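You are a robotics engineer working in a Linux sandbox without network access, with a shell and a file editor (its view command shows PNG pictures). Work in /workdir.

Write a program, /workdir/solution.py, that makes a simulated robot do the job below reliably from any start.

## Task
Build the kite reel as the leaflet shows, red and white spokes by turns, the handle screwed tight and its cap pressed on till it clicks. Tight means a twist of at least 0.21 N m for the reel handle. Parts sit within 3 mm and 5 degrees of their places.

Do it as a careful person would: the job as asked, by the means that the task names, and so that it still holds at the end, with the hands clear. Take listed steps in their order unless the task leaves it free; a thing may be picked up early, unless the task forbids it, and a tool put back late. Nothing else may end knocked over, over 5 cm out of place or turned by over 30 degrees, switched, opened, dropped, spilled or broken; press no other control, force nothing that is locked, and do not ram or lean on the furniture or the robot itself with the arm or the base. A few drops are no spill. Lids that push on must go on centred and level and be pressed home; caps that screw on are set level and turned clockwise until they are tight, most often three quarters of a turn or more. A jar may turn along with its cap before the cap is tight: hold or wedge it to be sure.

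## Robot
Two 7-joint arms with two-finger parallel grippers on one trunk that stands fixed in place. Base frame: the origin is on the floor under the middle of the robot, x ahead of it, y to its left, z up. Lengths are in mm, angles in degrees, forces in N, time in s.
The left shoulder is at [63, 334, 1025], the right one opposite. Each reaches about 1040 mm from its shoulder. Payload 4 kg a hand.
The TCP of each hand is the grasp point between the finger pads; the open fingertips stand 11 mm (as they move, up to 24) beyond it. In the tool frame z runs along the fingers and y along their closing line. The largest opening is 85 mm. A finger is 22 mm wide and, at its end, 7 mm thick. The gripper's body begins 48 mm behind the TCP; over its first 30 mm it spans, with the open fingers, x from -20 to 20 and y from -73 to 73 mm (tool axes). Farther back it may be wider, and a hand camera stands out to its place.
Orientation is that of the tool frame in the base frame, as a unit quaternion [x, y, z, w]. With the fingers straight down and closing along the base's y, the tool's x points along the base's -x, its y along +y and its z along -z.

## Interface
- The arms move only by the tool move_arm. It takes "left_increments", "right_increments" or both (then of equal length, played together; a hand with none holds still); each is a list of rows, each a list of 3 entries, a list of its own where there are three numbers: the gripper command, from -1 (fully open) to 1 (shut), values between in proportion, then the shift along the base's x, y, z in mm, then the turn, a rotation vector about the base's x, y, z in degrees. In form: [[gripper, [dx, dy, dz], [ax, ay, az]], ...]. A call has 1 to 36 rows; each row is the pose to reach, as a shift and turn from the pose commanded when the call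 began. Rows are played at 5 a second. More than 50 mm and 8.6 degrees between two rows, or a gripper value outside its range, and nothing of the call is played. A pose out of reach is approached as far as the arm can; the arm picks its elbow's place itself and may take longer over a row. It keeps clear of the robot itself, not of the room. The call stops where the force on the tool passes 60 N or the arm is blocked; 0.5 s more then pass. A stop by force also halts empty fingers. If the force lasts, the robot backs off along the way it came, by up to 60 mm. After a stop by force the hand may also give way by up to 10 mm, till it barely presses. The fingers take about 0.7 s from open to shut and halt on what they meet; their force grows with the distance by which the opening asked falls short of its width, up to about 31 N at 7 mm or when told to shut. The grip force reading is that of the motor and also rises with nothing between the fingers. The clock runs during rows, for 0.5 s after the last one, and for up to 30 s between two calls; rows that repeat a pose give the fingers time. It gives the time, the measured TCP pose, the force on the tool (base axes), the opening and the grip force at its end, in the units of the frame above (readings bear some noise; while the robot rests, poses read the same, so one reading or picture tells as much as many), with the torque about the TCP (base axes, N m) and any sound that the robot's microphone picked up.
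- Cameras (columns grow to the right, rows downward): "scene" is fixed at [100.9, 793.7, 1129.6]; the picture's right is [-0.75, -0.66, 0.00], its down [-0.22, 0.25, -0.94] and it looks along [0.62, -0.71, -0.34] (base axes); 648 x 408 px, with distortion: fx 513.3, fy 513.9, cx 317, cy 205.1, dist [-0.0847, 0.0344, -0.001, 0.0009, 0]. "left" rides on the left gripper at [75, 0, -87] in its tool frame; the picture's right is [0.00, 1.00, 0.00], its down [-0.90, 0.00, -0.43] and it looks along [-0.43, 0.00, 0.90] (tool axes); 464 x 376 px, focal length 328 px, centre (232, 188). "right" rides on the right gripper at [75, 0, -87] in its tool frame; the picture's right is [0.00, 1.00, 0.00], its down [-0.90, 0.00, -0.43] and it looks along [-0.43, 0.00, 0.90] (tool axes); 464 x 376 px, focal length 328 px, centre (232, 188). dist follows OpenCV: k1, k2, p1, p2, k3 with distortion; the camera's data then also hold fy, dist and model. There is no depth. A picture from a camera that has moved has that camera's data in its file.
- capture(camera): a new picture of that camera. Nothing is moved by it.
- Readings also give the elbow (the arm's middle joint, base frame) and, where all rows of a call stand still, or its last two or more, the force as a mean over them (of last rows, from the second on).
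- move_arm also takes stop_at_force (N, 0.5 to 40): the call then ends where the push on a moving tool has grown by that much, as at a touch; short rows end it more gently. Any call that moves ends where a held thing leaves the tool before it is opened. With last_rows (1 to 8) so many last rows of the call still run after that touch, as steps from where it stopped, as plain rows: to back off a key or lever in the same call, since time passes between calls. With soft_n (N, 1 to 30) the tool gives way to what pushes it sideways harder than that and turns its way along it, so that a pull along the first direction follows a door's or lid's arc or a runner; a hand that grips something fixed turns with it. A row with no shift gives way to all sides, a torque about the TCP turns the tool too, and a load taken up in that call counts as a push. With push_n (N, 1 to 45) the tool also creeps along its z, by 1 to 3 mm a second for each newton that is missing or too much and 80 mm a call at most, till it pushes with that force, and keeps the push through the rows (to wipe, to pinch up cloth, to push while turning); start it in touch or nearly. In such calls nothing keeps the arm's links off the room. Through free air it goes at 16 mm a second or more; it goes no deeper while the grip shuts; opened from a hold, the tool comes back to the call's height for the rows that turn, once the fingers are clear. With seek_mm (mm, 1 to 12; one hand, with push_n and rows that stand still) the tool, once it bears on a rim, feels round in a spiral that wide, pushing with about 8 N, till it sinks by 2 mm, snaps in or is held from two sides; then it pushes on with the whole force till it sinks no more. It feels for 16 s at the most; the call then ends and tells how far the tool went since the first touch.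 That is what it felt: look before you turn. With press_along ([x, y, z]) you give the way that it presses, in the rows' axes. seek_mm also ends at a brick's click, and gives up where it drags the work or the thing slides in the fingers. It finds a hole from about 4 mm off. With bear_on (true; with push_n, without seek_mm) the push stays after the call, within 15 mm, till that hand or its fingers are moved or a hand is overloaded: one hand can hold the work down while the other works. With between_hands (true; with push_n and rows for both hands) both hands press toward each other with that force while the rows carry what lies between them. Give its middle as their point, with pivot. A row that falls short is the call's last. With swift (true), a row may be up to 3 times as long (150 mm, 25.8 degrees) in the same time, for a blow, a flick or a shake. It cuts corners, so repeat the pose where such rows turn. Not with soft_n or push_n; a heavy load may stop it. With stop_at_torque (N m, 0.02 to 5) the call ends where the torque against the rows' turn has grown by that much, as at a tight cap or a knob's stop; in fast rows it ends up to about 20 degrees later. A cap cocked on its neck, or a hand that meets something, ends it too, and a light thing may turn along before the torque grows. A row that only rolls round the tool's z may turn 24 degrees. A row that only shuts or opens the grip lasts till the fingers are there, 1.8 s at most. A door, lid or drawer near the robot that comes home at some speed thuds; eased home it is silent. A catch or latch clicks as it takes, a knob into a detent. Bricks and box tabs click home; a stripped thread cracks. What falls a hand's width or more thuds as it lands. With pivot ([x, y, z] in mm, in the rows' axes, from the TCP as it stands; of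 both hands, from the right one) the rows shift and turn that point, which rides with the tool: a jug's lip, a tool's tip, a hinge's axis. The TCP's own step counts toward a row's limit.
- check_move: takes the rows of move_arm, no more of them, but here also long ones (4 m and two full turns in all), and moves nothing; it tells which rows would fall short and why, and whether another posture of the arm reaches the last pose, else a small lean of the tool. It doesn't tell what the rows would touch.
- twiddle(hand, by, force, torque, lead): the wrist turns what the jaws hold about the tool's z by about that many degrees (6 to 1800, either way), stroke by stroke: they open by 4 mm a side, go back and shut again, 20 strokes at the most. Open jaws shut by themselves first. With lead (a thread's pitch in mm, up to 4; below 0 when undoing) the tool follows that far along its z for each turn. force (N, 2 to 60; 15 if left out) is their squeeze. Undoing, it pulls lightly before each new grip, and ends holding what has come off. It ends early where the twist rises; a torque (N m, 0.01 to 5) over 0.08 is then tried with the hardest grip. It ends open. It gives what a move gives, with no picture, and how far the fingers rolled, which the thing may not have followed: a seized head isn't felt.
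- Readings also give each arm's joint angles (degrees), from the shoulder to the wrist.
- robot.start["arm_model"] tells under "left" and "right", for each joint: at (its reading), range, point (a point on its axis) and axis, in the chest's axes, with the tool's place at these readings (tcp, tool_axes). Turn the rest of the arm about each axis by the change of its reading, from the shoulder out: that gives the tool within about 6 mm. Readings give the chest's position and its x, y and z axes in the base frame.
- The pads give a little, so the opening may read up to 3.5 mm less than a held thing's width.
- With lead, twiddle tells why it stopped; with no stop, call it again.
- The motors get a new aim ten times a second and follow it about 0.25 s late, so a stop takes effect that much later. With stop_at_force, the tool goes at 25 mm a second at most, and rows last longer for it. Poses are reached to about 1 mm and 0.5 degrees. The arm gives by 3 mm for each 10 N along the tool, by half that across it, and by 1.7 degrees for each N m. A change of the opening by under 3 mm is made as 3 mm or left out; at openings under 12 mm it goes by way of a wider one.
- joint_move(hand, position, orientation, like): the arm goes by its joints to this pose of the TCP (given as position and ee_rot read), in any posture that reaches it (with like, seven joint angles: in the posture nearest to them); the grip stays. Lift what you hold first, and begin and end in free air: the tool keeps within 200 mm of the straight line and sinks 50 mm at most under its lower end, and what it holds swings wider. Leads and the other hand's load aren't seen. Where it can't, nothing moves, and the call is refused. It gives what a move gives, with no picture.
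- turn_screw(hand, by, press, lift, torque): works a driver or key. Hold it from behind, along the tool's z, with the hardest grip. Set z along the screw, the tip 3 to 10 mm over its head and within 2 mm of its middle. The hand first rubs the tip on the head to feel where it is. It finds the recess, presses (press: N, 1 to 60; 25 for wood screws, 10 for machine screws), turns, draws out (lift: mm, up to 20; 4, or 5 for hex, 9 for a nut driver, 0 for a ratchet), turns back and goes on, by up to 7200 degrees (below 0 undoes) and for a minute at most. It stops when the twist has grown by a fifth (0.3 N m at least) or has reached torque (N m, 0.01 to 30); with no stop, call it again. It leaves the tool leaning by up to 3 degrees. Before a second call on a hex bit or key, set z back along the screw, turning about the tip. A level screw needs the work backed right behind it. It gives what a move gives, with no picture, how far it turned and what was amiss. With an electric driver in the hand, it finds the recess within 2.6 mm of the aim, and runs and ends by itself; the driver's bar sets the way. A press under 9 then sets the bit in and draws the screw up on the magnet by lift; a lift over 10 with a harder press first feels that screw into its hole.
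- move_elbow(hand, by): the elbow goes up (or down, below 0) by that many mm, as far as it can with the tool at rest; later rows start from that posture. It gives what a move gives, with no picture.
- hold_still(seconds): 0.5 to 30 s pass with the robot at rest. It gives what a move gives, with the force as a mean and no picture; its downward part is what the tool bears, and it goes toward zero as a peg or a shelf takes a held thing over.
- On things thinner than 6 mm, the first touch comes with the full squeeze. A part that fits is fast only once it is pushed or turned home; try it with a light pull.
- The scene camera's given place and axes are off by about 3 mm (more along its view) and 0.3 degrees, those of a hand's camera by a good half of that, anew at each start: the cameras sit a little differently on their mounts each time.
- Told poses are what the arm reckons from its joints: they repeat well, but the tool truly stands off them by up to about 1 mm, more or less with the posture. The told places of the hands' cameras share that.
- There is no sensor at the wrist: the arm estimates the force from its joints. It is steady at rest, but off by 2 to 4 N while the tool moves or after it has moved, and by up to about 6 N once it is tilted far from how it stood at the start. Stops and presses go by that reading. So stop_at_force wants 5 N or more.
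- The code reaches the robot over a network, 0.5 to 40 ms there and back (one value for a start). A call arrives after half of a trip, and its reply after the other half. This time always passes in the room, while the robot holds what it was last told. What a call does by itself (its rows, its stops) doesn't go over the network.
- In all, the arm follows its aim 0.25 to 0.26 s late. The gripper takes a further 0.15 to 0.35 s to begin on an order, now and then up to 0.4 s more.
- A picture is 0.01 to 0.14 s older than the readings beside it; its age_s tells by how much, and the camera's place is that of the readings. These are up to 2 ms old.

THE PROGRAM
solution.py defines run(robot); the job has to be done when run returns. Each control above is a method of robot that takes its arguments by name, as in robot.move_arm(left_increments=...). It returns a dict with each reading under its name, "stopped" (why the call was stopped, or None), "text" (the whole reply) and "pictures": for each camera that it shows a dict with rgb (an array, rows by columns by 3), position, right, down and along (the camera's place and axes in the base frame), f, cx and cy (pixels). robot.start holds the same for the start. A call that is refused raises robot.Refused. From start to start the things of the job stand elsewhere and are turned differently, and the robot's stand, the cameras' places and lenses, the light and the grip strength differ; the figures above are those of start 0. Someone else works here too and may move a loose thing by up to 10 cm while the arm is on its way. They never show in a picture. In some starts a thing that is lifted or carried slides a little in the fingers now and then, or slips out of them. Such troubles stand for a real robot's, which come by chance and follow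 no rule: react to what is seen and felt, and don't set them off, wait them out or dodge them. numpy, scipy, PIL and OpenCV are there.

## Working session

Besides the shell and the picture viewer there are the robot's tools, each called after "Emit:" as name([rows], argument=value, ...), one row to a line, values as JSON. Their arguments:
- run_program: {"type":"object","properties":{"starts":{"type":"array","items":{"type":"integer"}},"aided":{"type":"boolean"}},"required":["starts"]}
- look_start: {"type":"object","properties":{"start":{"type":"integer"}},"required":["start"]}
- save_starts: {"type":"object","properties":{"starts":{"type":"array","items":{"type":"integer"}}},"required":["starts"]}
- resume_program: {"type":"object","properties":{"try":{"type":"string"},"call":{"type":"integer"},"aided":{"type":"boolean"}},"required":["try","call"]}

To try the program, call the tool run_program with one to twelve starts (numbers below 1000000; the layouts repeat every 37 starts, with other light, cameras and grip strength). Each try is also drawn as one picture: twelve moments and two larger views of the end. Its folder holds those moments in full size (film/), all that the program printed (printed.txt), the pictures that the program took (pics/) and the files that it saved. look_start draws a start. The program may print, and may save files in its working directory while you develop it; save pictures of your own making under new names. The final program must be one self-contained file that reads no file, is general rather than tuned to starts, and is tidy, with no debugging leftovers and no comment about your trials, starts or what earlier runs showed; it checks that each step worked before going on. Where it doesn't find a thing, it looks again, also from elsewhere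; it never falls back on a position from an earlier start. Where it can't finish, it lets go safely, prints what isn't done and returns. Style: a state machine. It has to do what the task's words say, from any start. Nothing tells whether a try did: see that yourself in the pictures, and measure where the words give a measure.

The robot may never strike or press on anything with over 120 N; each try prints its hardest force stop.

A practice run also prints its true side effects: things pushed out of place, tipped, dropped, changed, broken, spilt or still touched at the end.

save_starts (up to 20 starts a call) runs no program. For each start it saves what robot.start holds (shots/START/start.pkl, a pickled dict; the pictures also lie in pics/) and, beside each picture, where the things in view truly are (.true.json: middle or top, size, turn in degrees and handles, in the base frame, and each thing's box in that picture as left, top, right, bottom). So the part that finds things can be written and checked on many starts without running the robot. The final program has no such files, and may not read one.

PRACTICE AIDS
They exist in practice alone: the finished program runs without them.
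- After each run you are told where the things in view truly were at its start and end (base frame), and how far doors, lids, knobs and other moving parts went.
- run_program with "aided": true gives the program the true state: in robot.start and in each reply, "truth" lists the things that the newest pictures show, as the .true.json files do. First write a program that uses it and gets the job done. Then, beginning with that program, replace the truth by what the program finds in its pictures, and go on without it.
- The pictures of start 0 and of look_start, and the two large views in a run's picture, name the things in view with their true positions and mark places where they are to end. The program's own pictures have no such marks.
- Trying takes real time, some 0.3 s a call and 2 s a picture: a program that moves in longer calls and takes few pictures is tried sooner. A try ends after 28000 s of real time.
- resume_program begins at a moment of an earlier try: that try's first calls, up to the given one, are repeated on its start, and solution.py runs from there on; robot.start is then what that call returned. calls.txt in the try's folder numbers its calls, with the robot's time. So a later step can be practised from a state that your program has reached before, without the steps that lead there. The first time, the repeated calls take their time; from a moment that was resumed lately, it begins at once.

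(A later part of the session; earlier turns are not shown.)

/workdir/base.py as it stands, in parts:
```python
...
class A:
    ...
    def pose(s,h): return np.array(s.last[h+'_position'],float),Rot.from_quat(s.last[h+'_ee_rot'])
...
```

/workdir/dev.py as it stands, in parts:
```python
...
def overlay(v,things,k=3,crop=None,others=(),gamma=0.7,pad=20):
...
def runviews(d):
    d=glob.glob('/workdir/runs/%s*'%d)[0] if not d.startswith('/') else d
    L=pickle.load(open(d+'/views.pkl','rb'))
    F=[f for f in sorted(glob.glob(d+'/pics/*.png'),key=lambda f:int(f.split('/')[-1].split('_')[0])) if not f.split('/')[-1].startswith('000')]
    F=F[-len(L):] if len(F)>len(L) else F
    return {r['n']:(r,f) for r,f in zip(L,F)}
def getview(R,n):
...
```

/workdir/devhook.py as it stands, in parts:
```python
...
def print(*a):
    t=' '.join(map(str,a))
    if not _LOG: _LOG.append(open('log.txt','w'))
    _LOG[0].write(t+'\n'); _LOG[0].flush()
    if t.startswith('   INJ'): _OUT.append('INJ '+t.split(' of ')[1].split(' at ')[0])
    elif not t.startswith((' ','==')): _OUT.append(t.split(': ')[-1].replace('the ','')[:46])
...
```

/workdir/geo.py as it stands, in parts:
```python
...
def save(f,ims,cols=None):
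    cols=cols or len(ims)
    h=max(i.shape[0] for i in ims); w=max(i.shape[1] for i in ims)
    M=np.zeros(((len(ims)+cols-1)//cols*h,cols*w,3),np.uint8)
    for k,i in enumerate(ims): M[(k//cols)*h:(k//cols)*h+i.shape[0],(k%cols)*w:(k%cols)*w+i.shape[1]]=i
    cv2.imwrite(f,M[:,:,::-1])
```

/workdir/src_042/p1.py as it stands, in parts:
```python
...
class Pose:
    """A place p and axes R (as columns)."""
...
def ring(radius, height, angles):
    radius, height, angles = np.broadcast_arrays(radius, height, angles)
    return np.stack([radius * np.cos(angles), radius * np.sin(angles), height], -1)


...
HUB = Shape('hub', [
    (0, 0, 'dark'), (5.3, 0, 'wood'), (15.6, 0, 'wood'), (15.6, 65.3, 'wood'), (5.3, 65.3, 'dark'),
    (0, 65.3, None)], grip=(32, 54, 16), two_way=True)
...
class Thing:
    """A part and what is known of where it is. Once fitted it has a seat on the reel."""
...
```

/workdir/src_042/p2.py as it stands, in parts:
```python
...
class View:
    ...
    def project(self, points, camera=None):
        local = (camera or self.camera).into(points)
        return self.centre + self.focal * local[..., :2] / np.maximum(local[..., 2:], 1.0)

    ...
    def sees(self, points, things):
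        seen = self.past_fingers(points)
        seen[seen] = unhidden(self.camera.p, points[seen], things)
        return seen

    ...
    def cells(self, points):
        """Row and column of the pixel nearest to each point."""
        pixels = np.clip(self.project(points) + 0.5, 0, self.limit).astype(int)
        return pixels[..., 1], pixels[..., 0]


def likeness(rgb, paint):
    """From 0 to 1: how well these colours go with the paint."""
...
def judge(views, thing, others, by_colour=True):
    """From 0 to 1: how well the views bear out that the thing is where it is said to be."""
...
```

```bash
cd /workdir && sed -n 420,820p src/p5.py; cat devhook.py; cat dev.py; cat t9.py; cat t12.py
```

```text
        costs[(room < 6) | (far > 75)] = np.inf
        goals = []
        while len(goals) < 4 and costs.min() < np.inf:
            best = spots[costs.argmin()]
            goals.append((costs.min(), resting_pose(shape, attitude, best)))
            costs[np.linalg.norm(spots - best, axis=1) < 45] = np.inf
        return goals

    def relay(self, thing):
        """Stands the thing up where the left hand can take it, or lays it down on the way to
        that, but never as it has lain before. Tells whether there was a way."""
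        def new_goals(*attitudes):
            goals = [goal for attitude in attitudes for goal in self.free_goals(thing, attitude)]
            return [(cost, goal) for cost, goal in goals if all(
                flat_distance(goal.p, pose.p) > 30 or angle_between(goal.axis, pose.axis) > 25
                for pose in thing.dead_ends)]

        thing.dead_ends.append(thing.pose)
        upright, on_side = new_goals(np.eye(3)), new_goals(*map(lying_attitude, (120, 240, 180)))
        if thing.lean < 45 or thing.lean > 135 and thing.shape.two_way:
            choices = [(UPRIGHT_TILTS, upright, ANY_SPIN, False),
                       (UPRIGHT_TILTS + (38, -38, 50, -50), upright, ANY_SPIN, True)]
        elif thing.lean > 135:
            choices = [((135, -135), on_side, (0, 180), awkward) for awkward in (False, True)]
        else:
            choices = [(RAISING_TILTS, upright, ANY_SPIN, False),
                       (SIDE_TILTS, on_side, (0, 180), False),
                       (SIDE_TILTS + (130, -130, 50, -50), on_side, (0, 180), True)]
        arms = sorted((self.left, self.right), key=lambda arm: flat_distance(arm.shoulder, thing.middle))
        for (tilts, goals, spins, awkward), arm in itertools.product(choices, arms):
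            plan = self.planner.plan(arm, thing, tilts, goals, spins, 40, awkward)
            if plan is not None:
                self.pick(arm, thing, plan[0])
                self.put_down(arm, plan[1], spins)
                return True
        return False

    def make_room(self, thing):
        """Moves a small loose part away from beside the thing. Tells whether there was one."""
        gaps = {other: other.distances(thing.skin).min() for other in self.bench.known(thing)
                if other.seat is None and not other.shape.holes}
        return any(self.relay(other) for other in sorted(gaps, key=gaps.get) if gaps[other] < 45)

    def fetch(self, thing, goal, tilts, spins, lift):
        """Gets the thing into the left hand, held so that it can be brought to the goal."""
        arm = self.left
        self.set_aside(self.right)
        if (arm.load is thing and not arm.by_the_end
                and angle_between(arm.hold.axis, -UP) < np.abs(tilts).max() + 15
                and self.planner.placing(arm, thing, arm.hold, goal, spins, lift)[1] is not None):
            return
        self.set_aside(arm)
        for _ in range(6):
            self.locate(thing)
            plan = self.planner.plan(arm, thing, tilts, [(0.0, goal)], spins, lift)
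            if plan is not None:
                thing.dead_ends.clear()
                self.pick(arm, thing, plan[0])
                return
            if not self.relay(thing) and not self.make_room(thing):
                thing.lose()
                raise Fault(f'no way to take the {thing.shape.name}', gravity=2)
        raise Fault(f'the {thing.shape.name} could not be brought into reach')

    # ---- fitting parts

    def review(self):
        """Looks again how the load sits in the left hand and where the reel stands."""
        view = self.left.look()
        self.left.measure_hold(view)
        if self.bench.shows_reel(view):
            self.watch_reel(view)

    def line_up(self, seat, height, spins, drop=0.0):
        """Brings the load over its seat, by this height, and lines it up by pictures. Gives
        the pose of the hand with which it would be seated."""
        arm = self.left
        for _ in range(3):
            goal = (self.bench.base.pose * seat).moved(UP * drop)
            tool = self.hand_pose(arm, goal, spins, height - drop)
            self.travel(arm, tool.moved(UP * (height - drop)))
            self.review()
            tool = self.seated_hand(seat)
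            if flat_distance(tool.p, arm.pose.p) < 8:
                break
        else:
            raise Fault(f'the {arm.load.shape.name} could not be lined up')
        if arm.pose.p[2] > tool.p[2] + height + 25:
            arm.go(Pose([*tool.p[:2], arm.pose.p[2]], tool.R))
            if arm.feel_to(tool.moved(UP * (height + 4))):
                raise Fault(f'the {arm.load.shape.name} met something above its place')
            self.review()
            tool = self.seated_hand(seat)
        if arm.pose.p[2] > tool.p[2] + height + 3:
            arm.go(tool.moved(UP * (height + 1)), 5.0)
        arm.aim(tool.moved(UP * height))
        return tool

    def seated_hand(self, seat):
        """The hand's pose that seats its load, with no more spin than that takes."""
        arm, goal = self.left, self.bench.base.pose * seat
        return goal * Pose([0, 0, 0], turn([0, 0, arm.spin_at(goal)])) * arm.hold.inverse()

    def insert(self, seat, entry, spins, drop=0.0, slack=2.0):
        """Lowers the load, which enters at this height above its seat, until it is home, or is
        to drop the rest of the way. A load that stays up is lined up anew, then felt in; at
        the last try it is enough that it has entered."""
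        arm = self.left
        for attempt in range(3):
            tool = self.line_up(seat, entry + 4, spins, drop)
            stages = [(max(entry - 5, drop), 1.5), (drop + 3, 5.0), (drop - 2.0 * (drop < 5), 1.5)]
            for height, step in stages:
                goal = tool.moved(UP * height)
                if arm.pose.p[2] > goal.p[2] + 1 and arm.feel_to(goal, force=9.0, step=step):
                    break
            if attempt > 0 and arm.pose.p[2] - tool.p[2] > entry - 3:
                arm.stay(3, push_n=12.0, seek_mm=4.0, press_along=[0, 0, -1])
                if drop + slack < arm.pose.p[2] - tool.p[2] < entry - 3:
                    arm.feel_to(Pose([*arm.pose.p[:2], tool.p[2] + drop - 1], arm.pose.R), 12.0)
            left_over = arm.pose.p[2] - tool.p[2]
            if left_over < drop + slack or arm.heard_click or attempt == 2 and left_over < entry - 4:
                return
            print(f'the {arm.load.shape.name} stays {left_over:.1f} mm too high')
            arm.go(Pose([*arm.pose.p[:2], tool.p[2] + entry + 14], arm.pose.R), 8.0)
            self.review()
            if arm.load.shape is DISC:
                self.watch_reel(self.look_at_reel(self.right))
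        thing = arm.load
        self.set_aside(arm)
        thing.lose()
        raise Fault(f'the {thing.shape.name} does not go home', gravity=2)

    def seat_miss(self, thing, seat, view, heights=(0.0,), sure=Bench.LIKELY):
        """How far above its seat the view shows the thing; infinite if it is not there."""
        others, seated = self.bench.known(thing), self.bench.base.pose * seat
        models = [Thing(thing.shape, seated.moved(UP * height)) for height in heights]
        model = max(models, key=lambda model: judge([view], model, others))
        model.pose = fit_pose([view], model, others, [0.4, 0.4, 3, 0.3, 0.3, 1], 6.0)
        return model.pose.p[2] - seated.p[2] if judge([view], model, others) > sure else np.inf

    def sits(self, thing, seat, entry):
        """Whether the thing, which no hand holds, is in its place. One that hangs above its
        place is noted there, to be taken again. Parts that slide down the axle by their own
        weight get a wide margin, as their height shows poorly from above."""
        bench, lowest = self.bench, -THREAD_LENGTH * (thing.shape is HANDLE)
        margin = 11.0 if thing.shape in SLIDING else 3.5
        for above, heights in ((0, [0.0]), (230, np.arange(lowest, entry + 3, 3.0))):
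            thing.seat = seat
            bench.set_reel(bench.base.pose)
            view = self.look_at_reel(self.left, above)
            if not bench.follow_reel(view):
                thing.lose()
                self.watch_reel(view)
            miss = self.seat_miss(thing, seat, view, heights)
            if lowest - margin < miss < margin:
                thing.seat = seat
                bench.set_reel(bench.base.pose)
                return True
        thing.pose, thing.seat = (bench.base.pose * seat).moved(UP * min(miss, entry)), None
        if miss == np.inf:
            thing.lose()
        return False

    def fell_home(self, thing, seat, entry):
        """Whether a lost thing has fallen into its place."""
        if thing.pose is not None or thing.last_seen is None:
            return False
        return (flat_distance(thing.last_seen, (self.bench.base.pose * seat).p) < 12
                and self.sits(thing, seat, entry))

    def fit(self, thing, seat, entry, tilts, spins, drop=0.0, slack=2.0):
        """Takes the thing to its seat on the reel, and makes sure that it sits there."""
        if self.fell_home(thing, seat, entry):
            return
        goal = (self.bench.base.pose * seat).moved(UP * drop)
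        try:
            self.fetch(thing, goal, tilts, spins, entry + 15 - drop)
        except NotFound:
            if self.sits(thing, seat, entry):
                return
            raise
        self.insert(seat, entry, spins, drop, slack)
        self.let_go(self.left)
        if not self.sits(thing, seat, entry):
            raise Fault(f'the {thing.shape.name} does not sit in its place')

    # ---- the steps

    def base_too_far(self):
        return flat_distance(self.bench.base.pose.p, self.left.shoulder) > 648

    def bring_base(self):
        """Brings the disc with the axle well into the left hand's reach, if it is not there."""
        base, arm = self.bench.base, self.left
        if arm.load is not base:
            self.set_aside(arm)
            if base.pose is None:
                self.locate(base)
            if not self.base_too_far():
                return None
            plan = self.planner.plan(arm, base, UPRIGHT_TILTS, self.free_goals(base, base.pose.R),
                                     ANY_SPIN, 20)
            if plan is None:
                raise Fault('no way to bring the disc with the axle into reach')
            self.pick(arm, base, plan[0])
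        self.put_down(arm, self.free_goals(base, base.pose.R)[0][1], [0])
        self.watch_reel(self.look_at_reel(arm))
        return 'disc with axle'

    def fit_hub(self):
        return 'disc with axle' if self.base_too_far() else self.fit_on_axle(HUB, 9.0, 8.0)

    def fit_on_axle(self, shape, drop=0.0, slack=2.0):
        height, tilts = SEATS[shape], UPRIGHT_TILTS + RAISING_TILTS * (shape in (BEARING, COLLAR))
        self.fit(self.bench.one(shape), Pose(UP * height), AXLE_TIP - height, tilts,
                 HOLE_SPINS if shape.holes else ANY_SPIN, drop, slack)

    def spoke_in(self, hole):
        return next((thing for thing in self.bench.fitted()
                     if flat_distance(thing.seat.p, spoke_seat(hole).p) < 1), None)

    def fit_spoke(self, shape, hole):
        if self.spoke_in(hole) is None:
            loose = [thing for thing in self.bench.things if thing.shape is shape and thing.seat is None]
            thing = min(loose, key=lambda thing: -1 if thing is self.left.load or thing.pose is None
                        else flat_distance(thing.middle, self.bench.base.middle))
            self.fit(thing, spoke_seat(hole), SPOKE_ENTRY, UPRIGHT_TILTS, ANY_SPIN, slack=5.0)

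    def check_spokes(self):
        """Makes sure that no spoke has been knocked out, before the drilled disc covers them."""
        view = self.look_at_reel(self.left)
        self.watch_reel(view)
        for hole in range(6):
            thing, seat = self.spoke_in(hole), spoke_seat(hole)
            if thing is None or (self.seat_miss(thing, seat, view) > 3
                                 and not self.sits(thing, seat, SPOKE_ENTRY)):
                return 'red spoke 1'
        return None

    def fit_disc(self):
        """A disc that has fallen or has not gone home may have knocked spokes out. It is put
        aside, and they are checked again."""
        disc = self.bench.disc
        if disc.last_seen is None:
            return self.fit_on_axle(DISC)
        self.set_aside(self.left)
        self.set_aside(self.right)
        self.fell_home(disc, Pose(UP * SEATS[DISC]), AXLE_TIP - SEATS[DISC])
        disc.seat = None
        self.locate(disc)
        if flat_distance(disc.middle, self.bench.base.middle) < 160 and not self.relay(disc):
            disc.lose()
            raise Fault('no way to take the drilled disc off the reel', gravity=2)
        disc.last_seen = None
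        return 'all spokes checked'

    def set_handle_on(self):
        height = SEATS[HANDLE] + THREAD_LENGTH
        self.fit(self.bench.one(HANDLE), Pose(UP * height), AXLE_TIP - height, (0, 12), ANY_SPIN)

    def take_handle(self, roll):
        """Puts the open left hand round the handle, its wrist rolled to this angle."""
        arm, handle = self.left, self.bench.one(HANDLE)

        def around():
            held_at = handle.pose.out(UP * (HANDLE.grip_height + HANDLE.grip_depth))
            return Pose(held_at, turn_onto(arm.pose.axis, -UP) @ arm.pose.R)

        if np.linalg.norm(arm.pose.p - around().p) > 8:
            arm.open_to(HANDLE.width + 24)
            self.travel(arm, Pose(around().p, tool_axes(arm.azimuth(handle.middle))))
            self.watch_reel(arm.look())
            arm.go(Pose([*around().p[:2], arm.pose.p[2]], around().R))
            if arm.feel_to(around()):
                raise Fault('the fingers met the handle')
        arm.roll(roll - arm.joints[6])
        arm.aim(around(), 0.7)

    def grip_handle(self):
        self.left.shut()
        if abs(self.left.gap - HANDLE.width) > 3:
            self.bench.one(HANDLE).lose()
            raise Fault('the fingers did not close on the handle')

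    def handle_height(self):
        """Opens the left hand and looks at the reel and the handle. Gives how far the handle
        has still to go down, and how far the reel has turned."""
        bench, handle = self.bench, self.bench.one(HANDLE)
        self.left.open_to(HANDLE.width + 12)
        view, before = self.left.look(), bench.base.pose
        self.watch_reel(view)
        miss = self.seat_miss(handle, Pose(UP * SEATS[HANDLE]), view, np.arange(THREAD_LENGTH + 1), 0.15)
        if miss == np.inf:
            raise Fault('the handle is not to be seen on the axle')
        handle.seat = Pose(UP * (SEATS[HANDLE] + np.clip(miss, 0, THREAD_LENGTH)))
        bench.set_reel(bench.base.pose)
        return miss, turn_of(bench.base.pose.R @ before.R.T)[2]

    def run_handle_down(self):
        """Turns the handle clockwise, stroke by stroke, until it is down or the reel turns along."""
< truncated lines 301-379 >
...  arm.aim(touch.moved(UP * 10))
        arm.feel_to(touch.moved(UP * 3), force=7.0, step=2.0)
        for force in (22.0, 33.0):
            arm.stay(12, push_n=force)
            if arm.heard_click:
                break
        arm.rise(30)
        arm.open_to(CAP.width + 14)
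        view = self.look_at_reel(arm)
        self.watch_reel(view)
        miss = self.seat_miss(cap, Pose(UP * SEATS[CAP]), view)
        if miss > 4:
            cap.lose()
        if miss > (2.5 if arm.heard_click else 0.8):
            raise Fault('the cap has not clicked home')
        return None


def run(robot):
    Job(robot).run()


# ======== development logging (not part of the final program)
import pickle as _pk, time as _tm, traceback as _tb
np.set_printoptions(precision=1,suppress=True,linewidth=220)
_print=print; _LOG=[]; _OUT=[]
def print(*a):
    t=' '.join(map(str,a))
    if not _LOG: _LOG.append(open('log.txt','w'))
    _LOG[0].write(t+'\n'); _LOG[0].flush()
    if t.startswith('   INJ'): _OUT.append('INJ '+t.split(' of ')[1].split(' at ')[0])
    elif not t.startswith((' ','==')): _OUT.append(t.split(': ')[-1].replace('the ','')[:46])
_SH={'reel disc with axle':BASE,'reel hub':HUB,'drilled reel disc':DISC,'ball bearing':BEARING,'brass collar':COLLAR,'red spoke':RED_SPOKE,'white spoke':WHITE_SPOKE,'reel handle':HANDLE,'handle cap':CAP}
_S=dict(truth=[],calls=0,clock=0,views=[],job=None)
class _R:
    def __init__(s,r): s.r=r; s.start=r.start; s.Refused=r.Refused
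    def __getattr__(s,n):
        f=getattr(s.r,n)
        def g(**k):
            _S['calls']+=1
            r=_inject(f,k) if n=='move_arm' and _S.get('drop') else f(**k)
            if r.get('truth'): _S['truth']=r['truth']
            _S['clock']=r.get('clock',_S['clock'])
            t=_S['text']=r['text']
            if 'heard' in t: print('      #%d'%_S['calls'],[l for l in t.split('\n') if 'heard' in l])
            if r.get('stopped') and 'as much as was asked' not in r['stopped'] and 'amount asked' not in r['stopped']: print('      #%d'%_S['calls'],r['stopped'][:150])
            if n=='check_move' and 'short' in t: print('      #%d'%_S['calls'],t[:200])
            if n=='joint_move' and _S['calls']>14: print('      #%d joint_move'%_S['calls'])
            return r
        return g
_INJ=dict(@INJ@)
def _inject(f,k):
    arm,share=_S.pop('drop'); key=arm.side+'_increments'; rows=k[key]; i=min(1+int(share*min(len(rows),15)),len(rows)-1)
    o=1-2*min(arm.gap+12,85)/85.3
    rows=[[1.0 if n<i else o,*r[1:]] for n,r in enumerate((rows+rows[-1:]*3)[:min(i+4,36)])]
    f(**{key:rows}); r=f(**{key:[[1.0,[0,0,0],[0,0,0]]]*2}); _S['calls']+=1
    print('   INJECTED drop of',arm.load.shape.name,'at',r[arm.side+'_position'],'row',i)
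    r['stopped']='the held thing left the tool'
    return r
_PL=Arm.play
def _pl(s,poses):
    if s.load is not None and len(poses)>4 and s.load.shape is not BASE:
        rng=_S.setdefault('rng',np.random.default_rng(int(abs(s.pose.p.sum())*1000)))
        name=s.load.shape.name.split()[-1]; cnt=_S.setdefault('cnt',{})
        if cnt.get(name,0)<_INJ.get(name,(0,0))[1] and rng.random()<_INJ[name][0] and flat_distance(poses[-1].p,s.pose.p)>25:
            cnt[name]=cnt.get(name,0)+1; _S['drop']=(s,rng.random()*0.75)
    _PL(s,poses)
Arm.play=_pl
_PK=Job.pick
def _pk2(s,arm,t,g):
    _PK(s,arm,t,g)
    if t.shape in SPOKES and t.lean<5 and 'tenon' in _INJ:
        rng=_S.setdefault('rng',np.random.default_rng(int(abs(arm.pose.p.sum())*1000))); cnt=_S.setdefault('cnt',{})
        if cnt.get('tenon',0)<_INJ['tenon'][1] and rng.random()<_INJ['tenon'][0]:
            cnt['tenon']=cnt.get('tenon',0)+1; h=arm.hold
            arm.open_to(30); arm.rise(23+3*rng.random()); arm.shut(); arm.load,arm.hold=t,h
            print('   INJECTED grip of tenon at',arm.gap)
Job.pick=_pk2
def _err(t):
    L=[x for x in _S['truth'] if _SH.get(x['name']) is t.shape]
    if t.pose is None: return 'lost'
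    if not L: return t.middle
    x=min(L,key=lambda x:np.linalg.norm(np.array(x['centre'])-t.middle))
    return 'err%s lean %.1f/%s'%(t.middle-x['centre'],t.lean,x['tilt'])+(' spin %.1f'%wrap(bearing_of(t.pose.R[:,0])-x['yaw'],60) if t.shape.holes else '')
def _wrap(cls,name,after=None,before=None):
    f=getattr(cls,name)
    def g(s,*a,**k):
        if before: print('   #%d'%_S['calls'],name,before(s,*a,**k))
        r=f(s,*a,**k)
        if after:
            m=after(s,r,*a,**k)
            if m is not None: print('   #%d'%_S['calls'],name,m)
        return r
    setattr(cls,name,g)
def _look(s,v):
    j=_S['job']
    _S['views'].append(dict(n=_S['calls'],side=s.side,tool=(s.pose.p,s.pose.R),gap=s.gap,mount=(s.mount_error.p,s.mount_error.R),truth=_S['truth'],load=s.load and j.bench.things.index(s.load),
        things=[None if t.pose is None else (t.pose.p,t.pose.R) for t in j.bench.things],seats=[t.seat is not None for t in j.bench.things],board=j.bench.board and (j.bench.board.p,j.bench.board.R)))
_wrap(Arm,'look',_look)
_wrap(Job,'calibrate',lambda s,r,arm,d:'%s %s %s %s'%(arm.side,arm.mount_error.p,np.round(turn_of(arm.mount_error.R),2).tolist(),_err(d)))
_wrap(Job,'study',lambda s,r,t:'%s %s'%(t.shape.name,_err(t)) if t.pose is None or t.shape in (CAP,HANDLE,HUB) or t.lean>3 else None)
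_wrap(Job,'pick',lambda s,r,arm,t,*a:'%s %s at %s tilt %.0f J7 %.0f gap %.1f hold %s %s'%(arm.side,t.shape.name,arm.pose.p,angle_between(arm.pose.axis,-UP),arm.joints[6],arm.gap,arm.hold.p,_err(t)))
_MH=Arm.measure_hold
def _mh(s,v):
    h=s.hold; j0=_J([v],s.load,[]); _MH(s,v)
    print('   #%d measure_hold judge %.2f -> %.2f turn %.1f hold %s %s'%(_S['calls'],j0,_J([v],s.load,[]),angle_between(h.axis,s.hold.axis),s.hold.p,_err(s.load)))
Arm.measure_hold=_mh
_wrap(Job,'seated_hand',lambda s,r,seat:_S.update(seated=r))
_wrap(Bench,'follow_reel',lambda s,r,v:'%s %.2f %s %.1f %s'%(r,_S['j'],s.base.pose.p,bearing_of(s.base.pose.R[:,0]),_err(s.base)))
_wrap(Job,'insert',lambda s,r,*a,**k:'depth %.1f F %s'%(s.left.pose.p[2]-_S['seated'].p[2],s.left.force))
_wrap(Job,'put_down',lambda s,r,arm,g,*a:'%s %s'%(arm.pose.p,g.p))
_wrap(Job,'seat_miss',lambda s,r,t,*a:'%s %.2f %.1f'%(t.shape.name,_S['j'],r))
_wrap(Job,'handle_height',lambda s,r:'%.1f %.1f free %.2f '%(*r,s.left.torque[2])+str([(x['yaw'],x['centre']) for x in _S['truth'] if x['name'] in('reel handle','reel disc with axle')]))
_J=judge
def judge(*a,**k):
    _S['j']=_J(*a,**k); return _S['j']
_wrap(Bench,'follow',lambda s,r,t,v,**k:'%s %.2f %s'%(t.shape.name,_S['j'],_err(t)) if _S['j']<0.5 or not r else None)
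_wrap(Job,'spot',lambda s,r,t,v:'%s %s'%(t.shape.name,_err(t)))
_wrap(Arm,'twist',lambda s,r,*a:'%s %s J7 %.0f T %.2f'%(a,r,s.joints[6],s.torque[2]))
_wrap(Job,'grip_handle',lambda s,r:'J7 %.0f grip %s'%(s.left.joints[6],re.search(r'left_gripper_force: *([-\d.]+)',_S['text']).group(1)) if s.state=='handle tight' else None)
_CA=Arm.check_arrival
def _ca(s,g):
    try: _CA(s,g)
    except Fault:
        print('      #%d at'%_S['calls'],s.pose.p,'goal',g.p,'ang %.1f'%np.linalg.norm(turn_of(s.pose.R@g.R.T)),s.joints,s.posture(g)[0]); raise
Arm.check_arrival=_ca
_wrap(Job,'travel',lambda s,r,arm,g,**k:'%s %s want %s'%(arm.side,arm.joints,arm.posture(arm.pose)[0]) if abs(arm.joints[4])>90 or arm.joints[5]<20 or abs(arm.joints[2])>80 or abs(arm.joints[6])>150 else None)
_wrap(Arm,'stay',lambda s,r,*a,**k:'%s %s F %s'%(k,s.pose.p,s.force) if k else None)
_wrap(Job,'hold_reel',lambda s,r,t:'%s F %s'%(s.right.pose.p,s.right.force))
def _P(p): return None if p is None else (p.p,p.R)
def _Q(p): return None if p is None else Pose(*p)
def _save(j,n):
    b=j.bench
    d=dict(clock=_S['clock'],where=j.left.pose.p,state=n,calls=_S['calls'],start=_S['start'],things=[(_P(t.pose),_P(t.seat),t.last_seen) for t in b.things],board=_P(b.board),top=b.board_top,
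      arms=[(_P(a.mount_error),a.command,a.load and b.things.index(a.load),_P(a.hold)) for a in (j.left,j.right)],truth=_S['truth'])
    _pk.dump(d,open('state_%d.pkl'%_S['calls'],'wb'))
def run(robot):
    t0=_tm.time(); r=_R(robot); d=None
    if robot.start['clock']>0:
        import glob
        L=[_pk.load(open(f,'rb')) for f in open('/workdir/resume.txt').read().split()]
        d=min(L,key=lambda d:abs(d.get('clock',0)-robot.start['clock'])+np.linalg.norm(np.subtract(d.get('where',robot.start['left_position']),robot.start['left_position'])))
        r.start={**d['start'],**robot.start}; _S['calls']=d['calls']; _S['truth']=d['truth']
    _S['start']={k:v for k,v in r.start.items() if k not in('pictures','truth')}
    j=_S['job']=Job(r)
    if d:
        b=j.bench; j.state=d['state']; b.board=_Q(d['board']); b.board_top=d['top']
        for t,(p,s,l) in zip(b.things,d['things']): t.pose,t.seat,t.last_seen=_Q(p),_Q(s),l
        if b.base.pose is not None: b.set_reel(b.base.pose)
        for a,(m,c,l,h) in zip((j.left,j.right),d['arms']): a.mount_error,a.command,a.load,a.hold=_Q(m),c,None if l is None else b.things[l],_Q(h)
    for n,f in list(j.steps.items()):
        def g(n=n,f=f):
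            print('== %s #%d t=%.0f real=%.0f'%(n,_S['calls'],_S['clock'],_tm.time()-t0))
            _pk.dump(_S['views'],open('views.pkl','wb')); _save(j,n)
            try: return f()
            except (Fault,robot.Refused): raise
            except Exception: print(_tb.format_exc()); raise
        j.steps[n]=g
    try: j.run()
    except Exception: print(_tb.format_exc())
    print('end #%d t=%.0f real=%.0f'%(_S['calls'],_S['clock'],_tm.time()-t0))
    _print('; '.join('%s%s'%(k,' x%d'%n if n>1 else '') for k,n in ((k,len(list(g))) for k,g in itertools.groupby(_OUT)))[-600:])
    _pk.dump(_S['views'],open('views.pkl','wb'))
import pickle,json,glob,sys,time
import numpy as np, cv2
np.set_printoptions(precision=2,suppress=True,linewidth=200)
exec(''.join(open(f).read() for f in sorted(glob.glob('/workdir/src/p[0-9].py'))))
from geo import save
CAM_IN_TOOL=Pose([75,0,-87],Rotation.from_matrix(np.array([[0,1,0],[-0.9034,0,-0.4288],[-0.4288,0,0.9034]]).T).as_matrix())
def loadview(f,gap=85,err=Pose([0,0,0])):
    p=json.load(open(f[:-4]+'.json')); p['rgb']=cv2.imread(f)[:,:,::-1].copy()
    v=View(p,'left' if 'left' in f else 'right',None,gap,err); v.tool=v.told*CAM_IN_TOOL.inverse(); v.raw=p['rgb']; return v
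def overlay(v,things,k=3,crop=None,others=(),gamma=0.7,pad=20):
    im=cv2.resize((255*(v.raw/255.)**gamma).astype(np.uint8),None,fx=k,fy=k,interpolation=cv2.INTER_CUBIC)
    allp=[]
    for t in things:
        pts,n=v.outline(t,[o for o in list(things)+list(others) if o is not t])
        px=v.project(t.pose.out(pts)); allp.append(px)
        for q in px: cv2.circle(im,tuple(np.round((q+.5)*k-.5).astype(int)),1 if k>1 else 0,(0,255,0),-1)
    if crop:
        px=np.concatenate(allp)
        if len(px)==0: return im[:10,:10]
        c=(px.min(0)+px.max(0))/2*k; x0=int(np.clip(c[0]-crop/2,0,max(0,im.shape[1]-crop))); y0=int(np.clip(c[1]-crop/2,0,max(0,im.shape[0]-crop)))
        im=im[y0:y0+crop,x0:x0+crop]
    return im
SH={'reel disc with axle':BASE,'reel hub':HUB,'drilled reel disc':DISC,'ball bearing':BEARING,'brass collar':COLLAR,'red spoke':RED_SPOKE,'white spoke':WHITE_SPOKE,'reel handle':HANDLE,'handle cap':CAP}
def resid(views,t,others=()):
    out={}
    for v in views:
        pts,n,e=v.outline(t,others,spacing=2)
        if len(pts)==0: continue
        o,s=v.edge_peaks(v.project(t.pose.out(pts)),n,3)
        w=s*np.exp(-.5*(o/1.5)**2); k=w.argmax(1); i=np.arange(len(k))
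        # sign: radial outward
        rad=pts.copy(); rad[:,2]=0
        hole=e==-1
        if hole.any():
            a=np.round(np.arctan2(rad[hole,1],rad[hole,0])/(np.pi/3))*np.pi/3; rad[hole]-=ring(62.,0.,a)
        rad=unit(rad)
        dr=((v.project(t.pose.out(pts+.1*rad))-v.project(t.pose.out(pts)))*n).sum(1)/.1
        dz=((v.project(t.pose.out(pts+.1*UP))-v.project(t.pose.out(pts)))*n).sum(1)/.1
        for ee in np.unique(e):
            m=e==ee; out.setdefault(ee,[]).append(np.c_[dr[m],dz[m],o[i,k][m],w[i,k][m]])
    for ee in sorted(out):
        d=np.concatenate(out[ee]); A=d[:,:2]*d[:,3:]; b=d[:,2]*d[:,3]
        if ee%2 and ee>0: A[:,1]=0
        x=np.linalg.solve(A.T@A+np.eye(2)*2,A.T@b)
        print('  ', 'holes' if ee<0 else (('side' if ee%2 else 'ring'),tuple(t.shape.corners[ee//2].tolist())),len(d),'str %.2f'%d[:,3].mean(),'dr,dz',x)
def dataset(pat='runs/0[12][09]_start1*/data.pkl'):
    for f in sorted(glob.glob(pat)):
        D=pickle.load(open(f,'rb')); V=[]; T={}
        for d in D:
            v=View(d['pic'],d['hand'],Pose(d['pos'],Rotation.from_quat(d['rot']).as_matrix()),d['gap'],Pose([0,0,0])); v.raw=d['pic']['rgb']; v.hand=d['hand']; V.append(v)
            for t in d['truth'] or []:
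                if t['name'] in SH: T[(t['name'],round(t['centre'][1]/24) if 'spoke' in t['name'] else 0)]=t
        yield f.split('/')[1],V,list(T.values())
def truething(t):
    s=SH[t['name']]; c=np.array(t['centre'])
    if t['tilt']<3: return Thing(s,Pose([c[0],c[1],t['foot_top_z'][0]],turn([0,0,t['yaw']])))
    R=turn([0,0,t['yaw']])@turn([0,t['tilt'],0])
    return Thing(s,Pose(c-R@s.middle,R))
def runviews(d):
    d=glob.glob('/workdir/runs/%s*'%d)[0] if not d.startswith('/') else d
    L=pickle.load(open(d+'/views.pkl','rb'))
    F=[f for f in sorted(glob.glob(d+'/pics/*.png'),key=lambda f:int(f.split('/')[-1].split('_')[0])) if not f.split('/')[-1].startswith('000')]
    F=F[-len(L):] if len(F)>len(L) else F
    return {r['n']:(r,f) for r,f in zip(L,F)}
def getview(R,n):
    r,f=R[n]
    p=json.load(open(f[:-4]+'.json')); p['rgb']=cv2.imread(f)[:,:,::-1].copy()
    v=View(p,r['side'],Pose(*r['tool']),r['gap'],Pose(*r['mount'])); v.raw=p['rgb']
    b=Bench(); b.board=r['board'] and Pose(*r['board'])
    for t,q in zip(b.things,r['things']): t.pose=q and Pose(*q)
    for t,s in zip(b.things,r['seats']):
        if s: t.seat=b.base.pose.inverse()*t.pose
    v.rec=r
    return v,b
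from dev import *
run=sys.argv[1]; ns=[int(a) for a in sys.argv[2:]]
R=runviews(run); ims=[]
for n in ns:
    v,b=getview(R,n)
    load=v.rec['load']
    things=[b.things[load]] if load is not None else []
    things+=[b.base]+[t for t in b.fitted()]
    im=overlay(v,[t for t in things if t.pose is not None],k=2)
    cv2.putText(im,str(n),(10,30),0,1,(255,255,0),2); ims.append(im)
save('v/a.png',ims,2)
exec(open('mock.py').read().split("if __name__")[0])
_fg=Job.free_goals
def fg(s,t,a):
    r=_fg(s,t,a)
    if abs(a[2,2])>.5: print('  free',t.shape.name,[(round(c,1),g.p[:2].round().tolist(),round(flat_distance(g.p,s.left.shoulder))) for c,g in r])
    return r
Job.free_goals=fg
_pd=Job.put_down
def pd(s,arm,g,*a):
    t=arm.load; _pd(s,arm,g,*a); print('put',arm.side,t.shape.name,t.pose.p,t.lean,'reel',s.bench.base.pose.p,flat_distance(s.bench.base.pose.p,s.left.shoulder))
Job.put_down=pd
for n in map(int,sys.argv[1:]):
    m,j,b=make(n); m.log=[]
    for k in ('handle run down','handle tight','cap pressed home'): j.steps[k]=lambda:None
    j.state='disc with axle'; j.TRIES=2; j.run()
```

```bash
cd /workdir && sed -n 718,802p src/p5.py; cat runs/042_start219/log.txt | cut -c1-170 | head -90
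```

```text
    def run_handle_down(self):
        """Turns the handle clockwise, stroke by stroke, until it is down or the reel turns along."""
        if self.bench.one(HANDLE).seat is None:
            return 'handle set on'
        for _ in range(9):
            self.take_handle(-135)
            self.grip_handle()
            self.left.roll(270, sink=1.2)
            to_go, turned = self.handle_height()
            if to_go < (2.0 if abs(turned) > 12 else 0.3):
                return None
        raise Fault('the handle does not go down')

    def holding_pose(self):
        """Where the shut right hand, coming from the side, has a fingertip on the upper disc."""
        arm, disc = self.right, self.bench.disc
        top = disc.pose.out(UP * DISC.holes[1])
        poses = []
        for yaw in arm.azimuth(top) + np.arange(20, 91, 10):
            axes = tool_axes(yaw + 180, -50)
            poses.append(Pose(top - 70 * heading(yaw) - axes @ [11, 0, finger_length(0)], axes))
        return min(poses, key=lambda pose: arm.strain(pose, pose.moved(UP * 30 - 90 * pose.axis)))

    def hold_reel(self, touch):
        """Presses on the upper disc, so that the reel cannot turn."""
        arm = self.right
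        arm.shut()
        self.travel(arm, touch.moved(UP * 15 - 90 * touch.axis), alone=False)
        arm.go(touch.moved(UP * 15), 15.0)
        if not arm.feel_to(touch.moved(UP * -8), force=7.0, step=2.0):
            raise Fault('the right hand found nothing to hold down')
        arm.stay(6, push_n=28.0, bear_on=True, press_along=[0, 0, -1])

    def release_reel(self):
        arm = self.right
        if flat_distance(arm.pose.p, self.bench.base.pose.p) < 130:
            arm.rise(30)
            arm.go(arm.pose.moved(-90 * arm.pose.axis), 20.0)
        self.park(arm)

    def tighten_handle(self):
        """With the reel held down, twists the handle slowly to feel that it is tight, then
        on until it is firm or the pads slip on it."""
        arm = self.left
        self.release_reel()
        if self.bench.one(HANDLE).seat is None:
            return 'handle set on'
        facing_away = Pose(arm.pose.p, tool_axes(bearing_of(self.holding_pose().axis)))
        first_roll = np.clip(arm.posture(facing_away)[0][6] - 50, -135, 0)
        self.take_handle(first_roll)
        self.hold_reel(self.holding_pose())
        tight_strokes = 0
        for _ in range(10):
            self.grip_handle()
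            tight = arm.twist(41, 6.0, TIGHT + 0.08)
            if not (tight and arm.twist(35, 6.0, FIRM)):
                arm.twist(65, 22.0, FIRM)
            to_go, turned = self.handle_height()
            tight_strokes += tight and to_go < 2 and abs(turned) < 4
            if tight_strokes == 2:
                self.release_reel()
                return None
            self.take_handle(first_roll)
        raise Fault('the handle does not get tight')

    def set_cap_on(self):
        """Lets the cap down onto the bead of the handle's peg."""
        height = SEATS[CAP] + CAP_BEAD
        self.fit(self.bench.one(CAP), Pose(UP * height), SEATS[HANDLE] + HANDLE.height - height,
                 UPRIGHT_TILTS + RAISING_TILTS, ANY_SPIN, drop=3.0)

    def press_cap(self):
        """Presses on the cap with the shut fingers until it clicks, and looks that it is home."""
        arm, cap = self.left, self.bench.one(CAP)
        if cap.seat is None:
            return 'cap set on'
        top = cap.pose.out(UP * CAP.height)
        touch = Pose(top + UP * finger_length(0), tool_axes(arm.azimuth(top)))
        arm.shut()
        self.travel(arm, touch)
        arm.aim(touch.moved(UP * 10))
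        arm.feel_to(touch.moved(UP * 3), force=7.0, step=2.0)
        for force in (22.0, 33.0):
            arm.stay(12, push_n=force)
            if arm.heard_click:
== survey #0 t=0 real=0
      #21 joint_move
      #30 joint_move
   #48 calibrate right [ 0.7 -0.4 -1.2] [-0.1, 0.11, 0.01] [708.6 -83.3 756.7]
   #61 calibrate left [-0.8 -0.7  1.1] [-0.34, 0.08, 0.01] [637.1 119.3 812.5]
== disc with axle #61 t=131 real=274
== hub #61 t=131 real=274
   #67 spot hub [629.2 553.6 761. ]
   #67 study hub [629.2 553.6 761. ]
   #69 travel left [-64.5  54.1 -49.1 106.1  73.3  14.6 -23.7] want [-33.4  41.6   0.  108.  -82.4  21.3 116.3]
   #70 follow hub 0.04 [629.2 553.6 761. ]
   #70 spot hub [728.7 582.4 750.6]
hub: the hub was not where it had been seen
== hub #71 t=155 real=314
   #76 spot hub [581.5 724.1 752.4]
   #76 study hub [581.5 724.1 752.4]
   #79 follow hub 0.23 [581.5 724.1 752.4]
   #79 spot hub [589.8 687.2 750.6]
hub: the hub was not where it had been seen
== hub #80 t=175 real=348
   #85 spot hub lost
   #85 study hub lost
   #90 spot hub lost
   #110 spot hub [478.7 456.6 760.9]
   #115 spot hub lost
   #115 study hub lost
   #134 spot hub [530.  330.7 776.6]
   #139 spot hub lost
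   #139 study hub lost
   #159 spot hub [623.3 579.6 750.7]
   #164 spot hub [504.5 725.5 749.9]
   #164 study hub [504.5 725.5 749.9]
   #167 follow hub 0.29 [504.5 725.5 749.9]
   #167 spot hub [550.3 737.4 775.3]
hub: the hub was not where it had been seen
== hub #168 t=388 real=685
   #173 spot hub lost
   #173 study hub lost
   #178 spot hub lost
   #198 spot hub [476.3 325.2 750.6]
   #203 spot hub lost
   #203 study hub lost
   #222 spot hub [752.8 564.4 744.2]
   #227 study hub [755.4 565.6 742.4]
hub: no way to take the hub
== hub #228 t=543 real=941
   #233 spot hub [653.2 413.4 750.1]
   #238 spot hub [574.2 562.9 751.3]
   #238 study hub [574.2 562.9 751.3]
   #240 travel left [-42.7  39.1 -15.1 108.3  -9.4  14.   40.4] want [-31.6  37.6   0.  109.4 -42.   17.2  69.4]
   #241 follow hub 0.36 [571.7 565.1 750.9]
   #244 follow hub 0.31 [571.1 565.4 750.2]
hub: the fingers did not close on the hub
== hub #248 t=579 real=999
   #253 spot hub lost
   #273 spot hub [475.1 389.4 750.6]
   #278 spot hub lost
   #278 study hub lost
   #297 spot hub [751.6 689.4 750.6]
   #302 spot hub lost
   #302 study hub lost
   #322 spot hub [ 807.  -448.5  760.2]
   #328 spot hub lost
   #328 study hub lost
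   #331 follow_reel True 0.85 [637.1 119.1 743.9] -29.8 [637.1 119.1 812.4]
   #331 seat_miss hub 0.01 inf
   #333 follow_reel True 0.66 [636.7 119.4 744.1] -29.7 [636.7 119.4 812.6]
   #333 seat_miss hub 0.01 inf
hub: the hub was not found
== hub #334 t=798 real=1364
   #336 follow_reel True 0.69 [637.4 119.2 744. ] -30.0 [637.4 119.2 812.5]
   #336 seat_miss hub 0.00 inf
   #338 follow_reel True 0.81 [636.8 119.2 743.9] -29.8 [636.8 119.2 812.4]
   #338 seat_miss hub 0.02 inf
   #343 spot hub lost
   #364 spot hub [531.3 331.6 776.6]
   #369 spot hub [628.7 553.2 761.3]
   #369 study hub [628.7 553.2 761.3]
   #371 travel left [-54.3  46.7 -31.3 106.7  -0.1   4.6  43.2] want [-33.   41.4   0.  108.2 -82.9  20.7 116.5]
   #372 follow hub 0.04 [628.7 553.2 761.3]
   #372 spot hub [729.2 582.4 750.6]
hub: the hub was not where it had been seen
not done: hub, red spoke 1, red spoke 2, red spoke 3, white spoke 1, white spoke 2, white spoke 3, all spokes checked, drilled disc, ball bearing, brass collar, handle se
end #373 t=878 real=1494
```

```bash
cd /workdir && cat > t20.py <<'E'
from dev import *
R=runviews('042_start219'); ims=[]
print(sorted(R)[:40])
H=Thing(HUB,Pose([531,333,744]))
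for n in sorted(R):
    if n>140: break
    v,b=getview(R,n)
    if v.sees(H.skin,[]).mean()>0.3:
        im=overlay(v,[H],k=1); cv2.putText(im,'%d %.2f %.2f'%(n,judge([v],H,[]),judge([v],H,[],False)),(10,30),0,1,(255,255,0),2); ims.append(im)
print(len(ims))
save('v/a.png',ims[:12],3)
E
python3 t20.py
```

```text
[6, 8, 10, 15, 17, 19, 24, 26, 28, 33, 35, 37, 42, 45, 48, 55, 58, 61, 65, 67, 70, 74, 76, 79, 83, 85, 88, 90, 95, 97, 99, 105, 107, 109, 113, 115, 120, 122, 124, 129]
17
```

View /workdir/v/a.png

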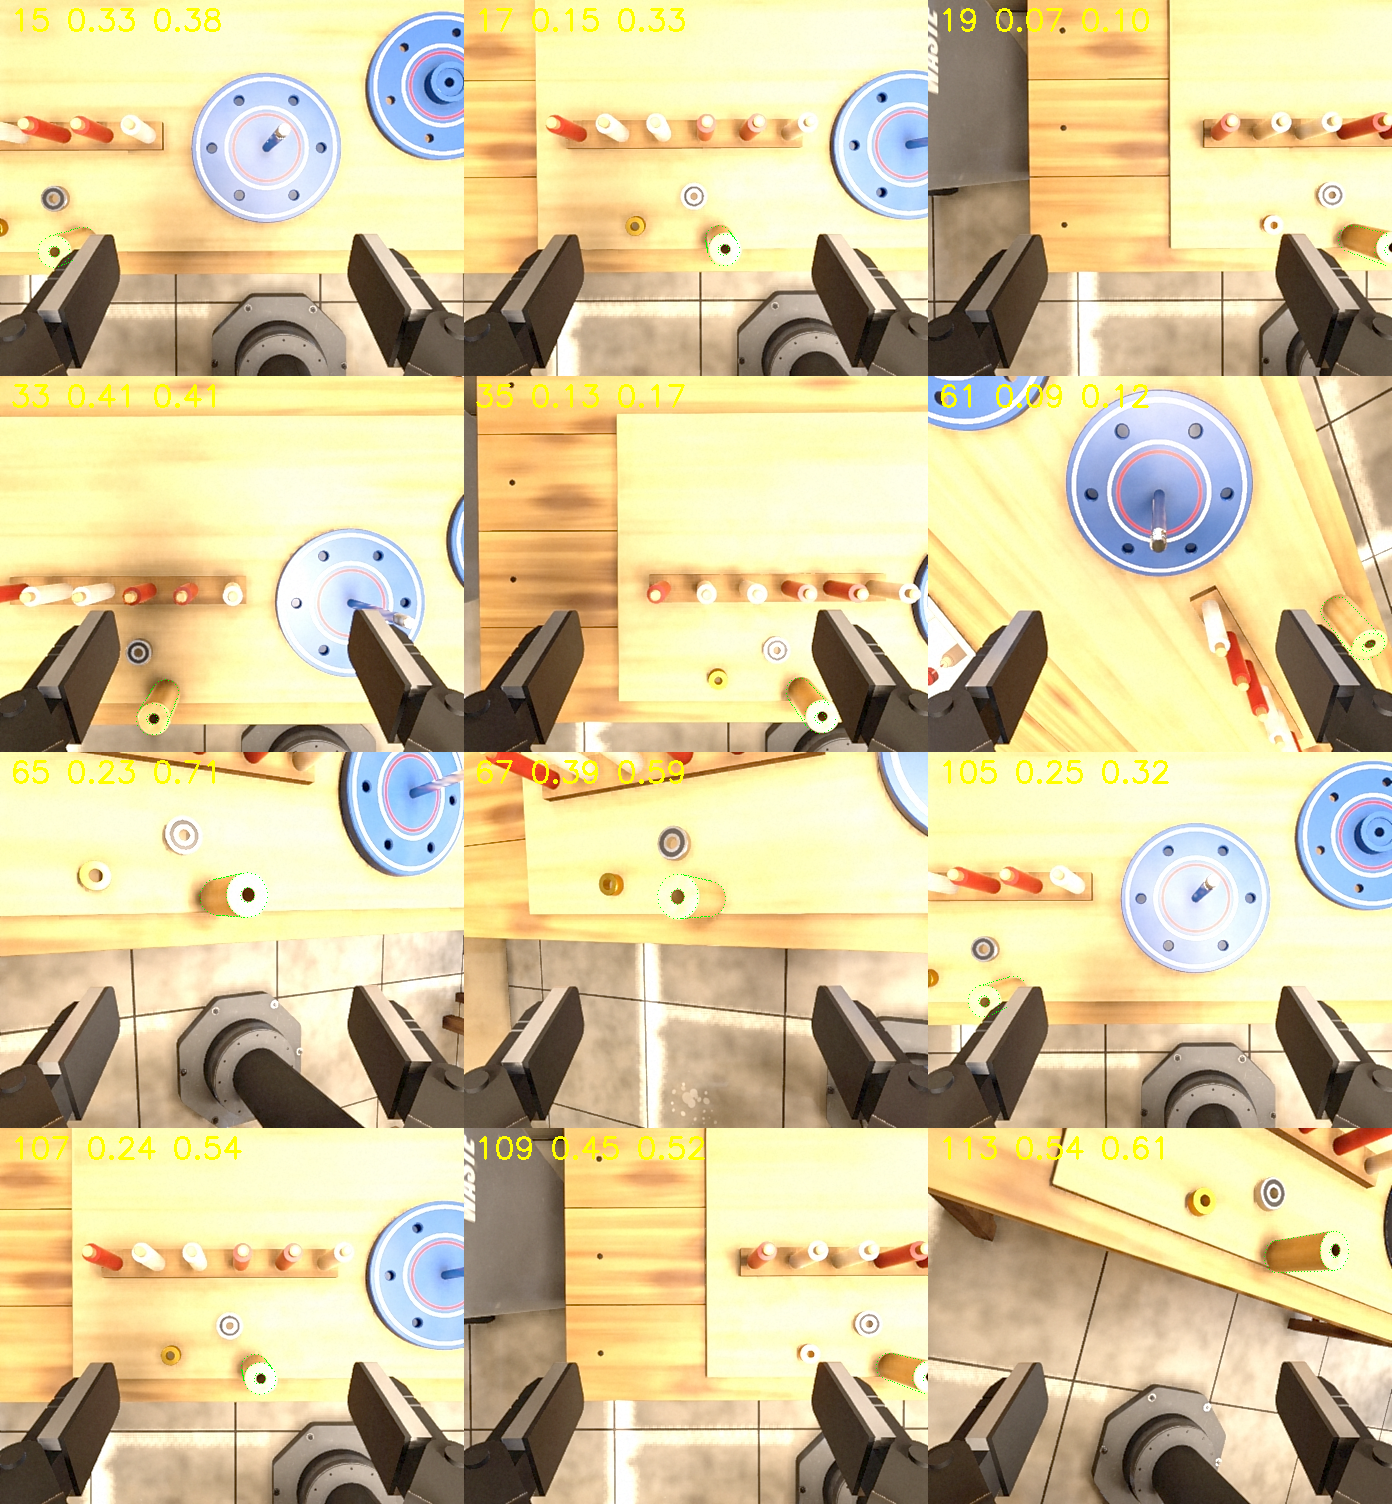

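```bash
cd /workdir && cat > t21.py <<'E'
from dev import *
R=runviews('042_start219'); ims=[]
H=Thing(HUB,Pose([531,332,744]))
for n in (15,17,33,35,65,67,107,113,137,139):
    if n not in R: continue
    v,b=getview(R,n)
    top=H.pose.out(ring(10.,65.3,np.arange(6)))
    c=v.rgb[v.cells(top)]
    print(n,c.mean(0),likeness(c,'wood').mean(),'bg',v.rgb[v.cells(np.array([[560,360,744.],[700,300,744]]))], 'sat share',(v.raw.max(2)>250).mean())
    k=3; im=cv2.resize(v.raw,None,fx=k,fy=k,interpolation=cv2.INTER_CUBIC); p=(v.project(H.middle)*k).astype(int)
    x0=np.clip(p[0]-170,0,im.shape[1]-340); y0=np.clip(p[1]-170,0,im.shape[0]-340); ims.append(im[y0:y0+340,x0:x0+340])
save('v/a.png',ims,5)
# exposure statistics over all runs
import os
out=[]
for d in sorted(glob.glob('runs/03[3-9]_*')+glob.glob('runs/04*_*')):
    s=[]
    for side in ('left','right'):
        F=sorted(glob.glob(d+'/pics/*_%s.png'%side))[1:4]
        if not F: continue
        s.append(np.mean([(cv2.imread(f)[:240].max(2)>250).mean() for f in F])); s.append(np.mean([np.median(cv2.imread(f)[:240]) for f in F]))
    if len(s)==4: out.append((max(s[0],s[2]),d[5:],np.round(s,2).tolist()))
out.sort(reverse=True)
print(len(out))
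for o in out[:14]: print(o[1:])
out.sort(key=lambda o:min(o[2][1],o[2][3]))
for o in out[:6]: print(o[1:])
E
python3 t21.py
```

```text
15 [238.79 237.27 160.65] 0.58295983 bg [[252.34 198.82 107.73]
 [254.71 253.84 168.73]] sat share 0.5940824468085106
17 [254.08 254.03 233.04] 0.035444044 bg [[254.7  236.2  139.55]
 [253.16 252.87 194.63]] sat share 0.6398340058694058
33 [254.   214.62 108.02] 1.0 bg [[166.69 114.91  57.12]
 [254.25 227.43 137.57]] sat share 0.7046152787967719
35 [254.11 254.23 233.98] 0.006823123 bg [[254.76 254.65 164.65]
 [254.87 254.63 210.31]] sat share 0.6379253026412326
65 [254.47 254.28 254.27] 0.0 bg [[254.07 253.2  173.16]
 [124.61  17.62   5.66]] sat share 0.5853471203228173
67 [254.34 254.33 198.95] 0.4234883 bg [[254.69 242.71 136.11]
 [254.63 171.99  94.66]] sat share 0.4959131969919296
107 [254.44 254.37 234.11] 0.034757785 bg [[252.88 217.32 129.92]
 [253.92 254.39 198.58]] sat share 0.6381717718268526
113 [254.75 254.76 200.91] 0.41393122 bg [[254.57 247.14 144.42]
 [252.61 236.71 135.26]] sat share 0.37110234776228906
137 [254.22 254.36 249.25] 0.0 bg [[253.71 254.07 162.78]
 [110.26  15.13   5.37]] sat share 0.5372168470286134
139 [254.51 254.35 189.52] 0.47629842 bg [[254.28 228.34 128.77]
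 [245.52 160.47  87.29]] sat share 0.4708191947909024
97
('042_start219', [0.79, 220.67, 0.0, 147.0])
('038_start300', [0.0, 115.33, 0.06, 129.33])
('035_start174', [0.03, 148.33, 0.0, 150.67])
('038_start298', [0.01, 118.0, 0.02, 143.67])
('037_start203', [0.0, 123.33, 0.02, 140.33])
('036_start203', [0.0, 123.33, 0.02, 140.33])
('035_start175', [0.02, 148.33, 0.01, 145.67])
('042_start213', [0.01, 159.0, 0.02, 158.33])
('037_start208', [0.02, 140.33, 0.0, 130.33])
('042_start235', [0.01, 136.67, 0.02, 153.33])
('040_start323', [0.02, 152.0, 0.0, 118.33])
('041_start323', [0.02, 152.0, 0.0, 118.67])
('039_start222', [0.02, 139.33, 0.0, 135.33])
('042_start212', [0.01, 121.0, 0.01, 131.33])
('038_start304', [0.0, 86.33, 0.0, 110.33])
('034_start109', [0.0, 134.0, 0.0, 87.67])
('042_start234', [0.0, 89.67, 0.0, 103.33])
('042_start218', [0.0, 95.67, 0.01, 120.67])
('033_start78', [0.0, 96.67, 0.0, 119.67])
('037_start204', [0.0, 109.33, 0.0, 97.33])
```

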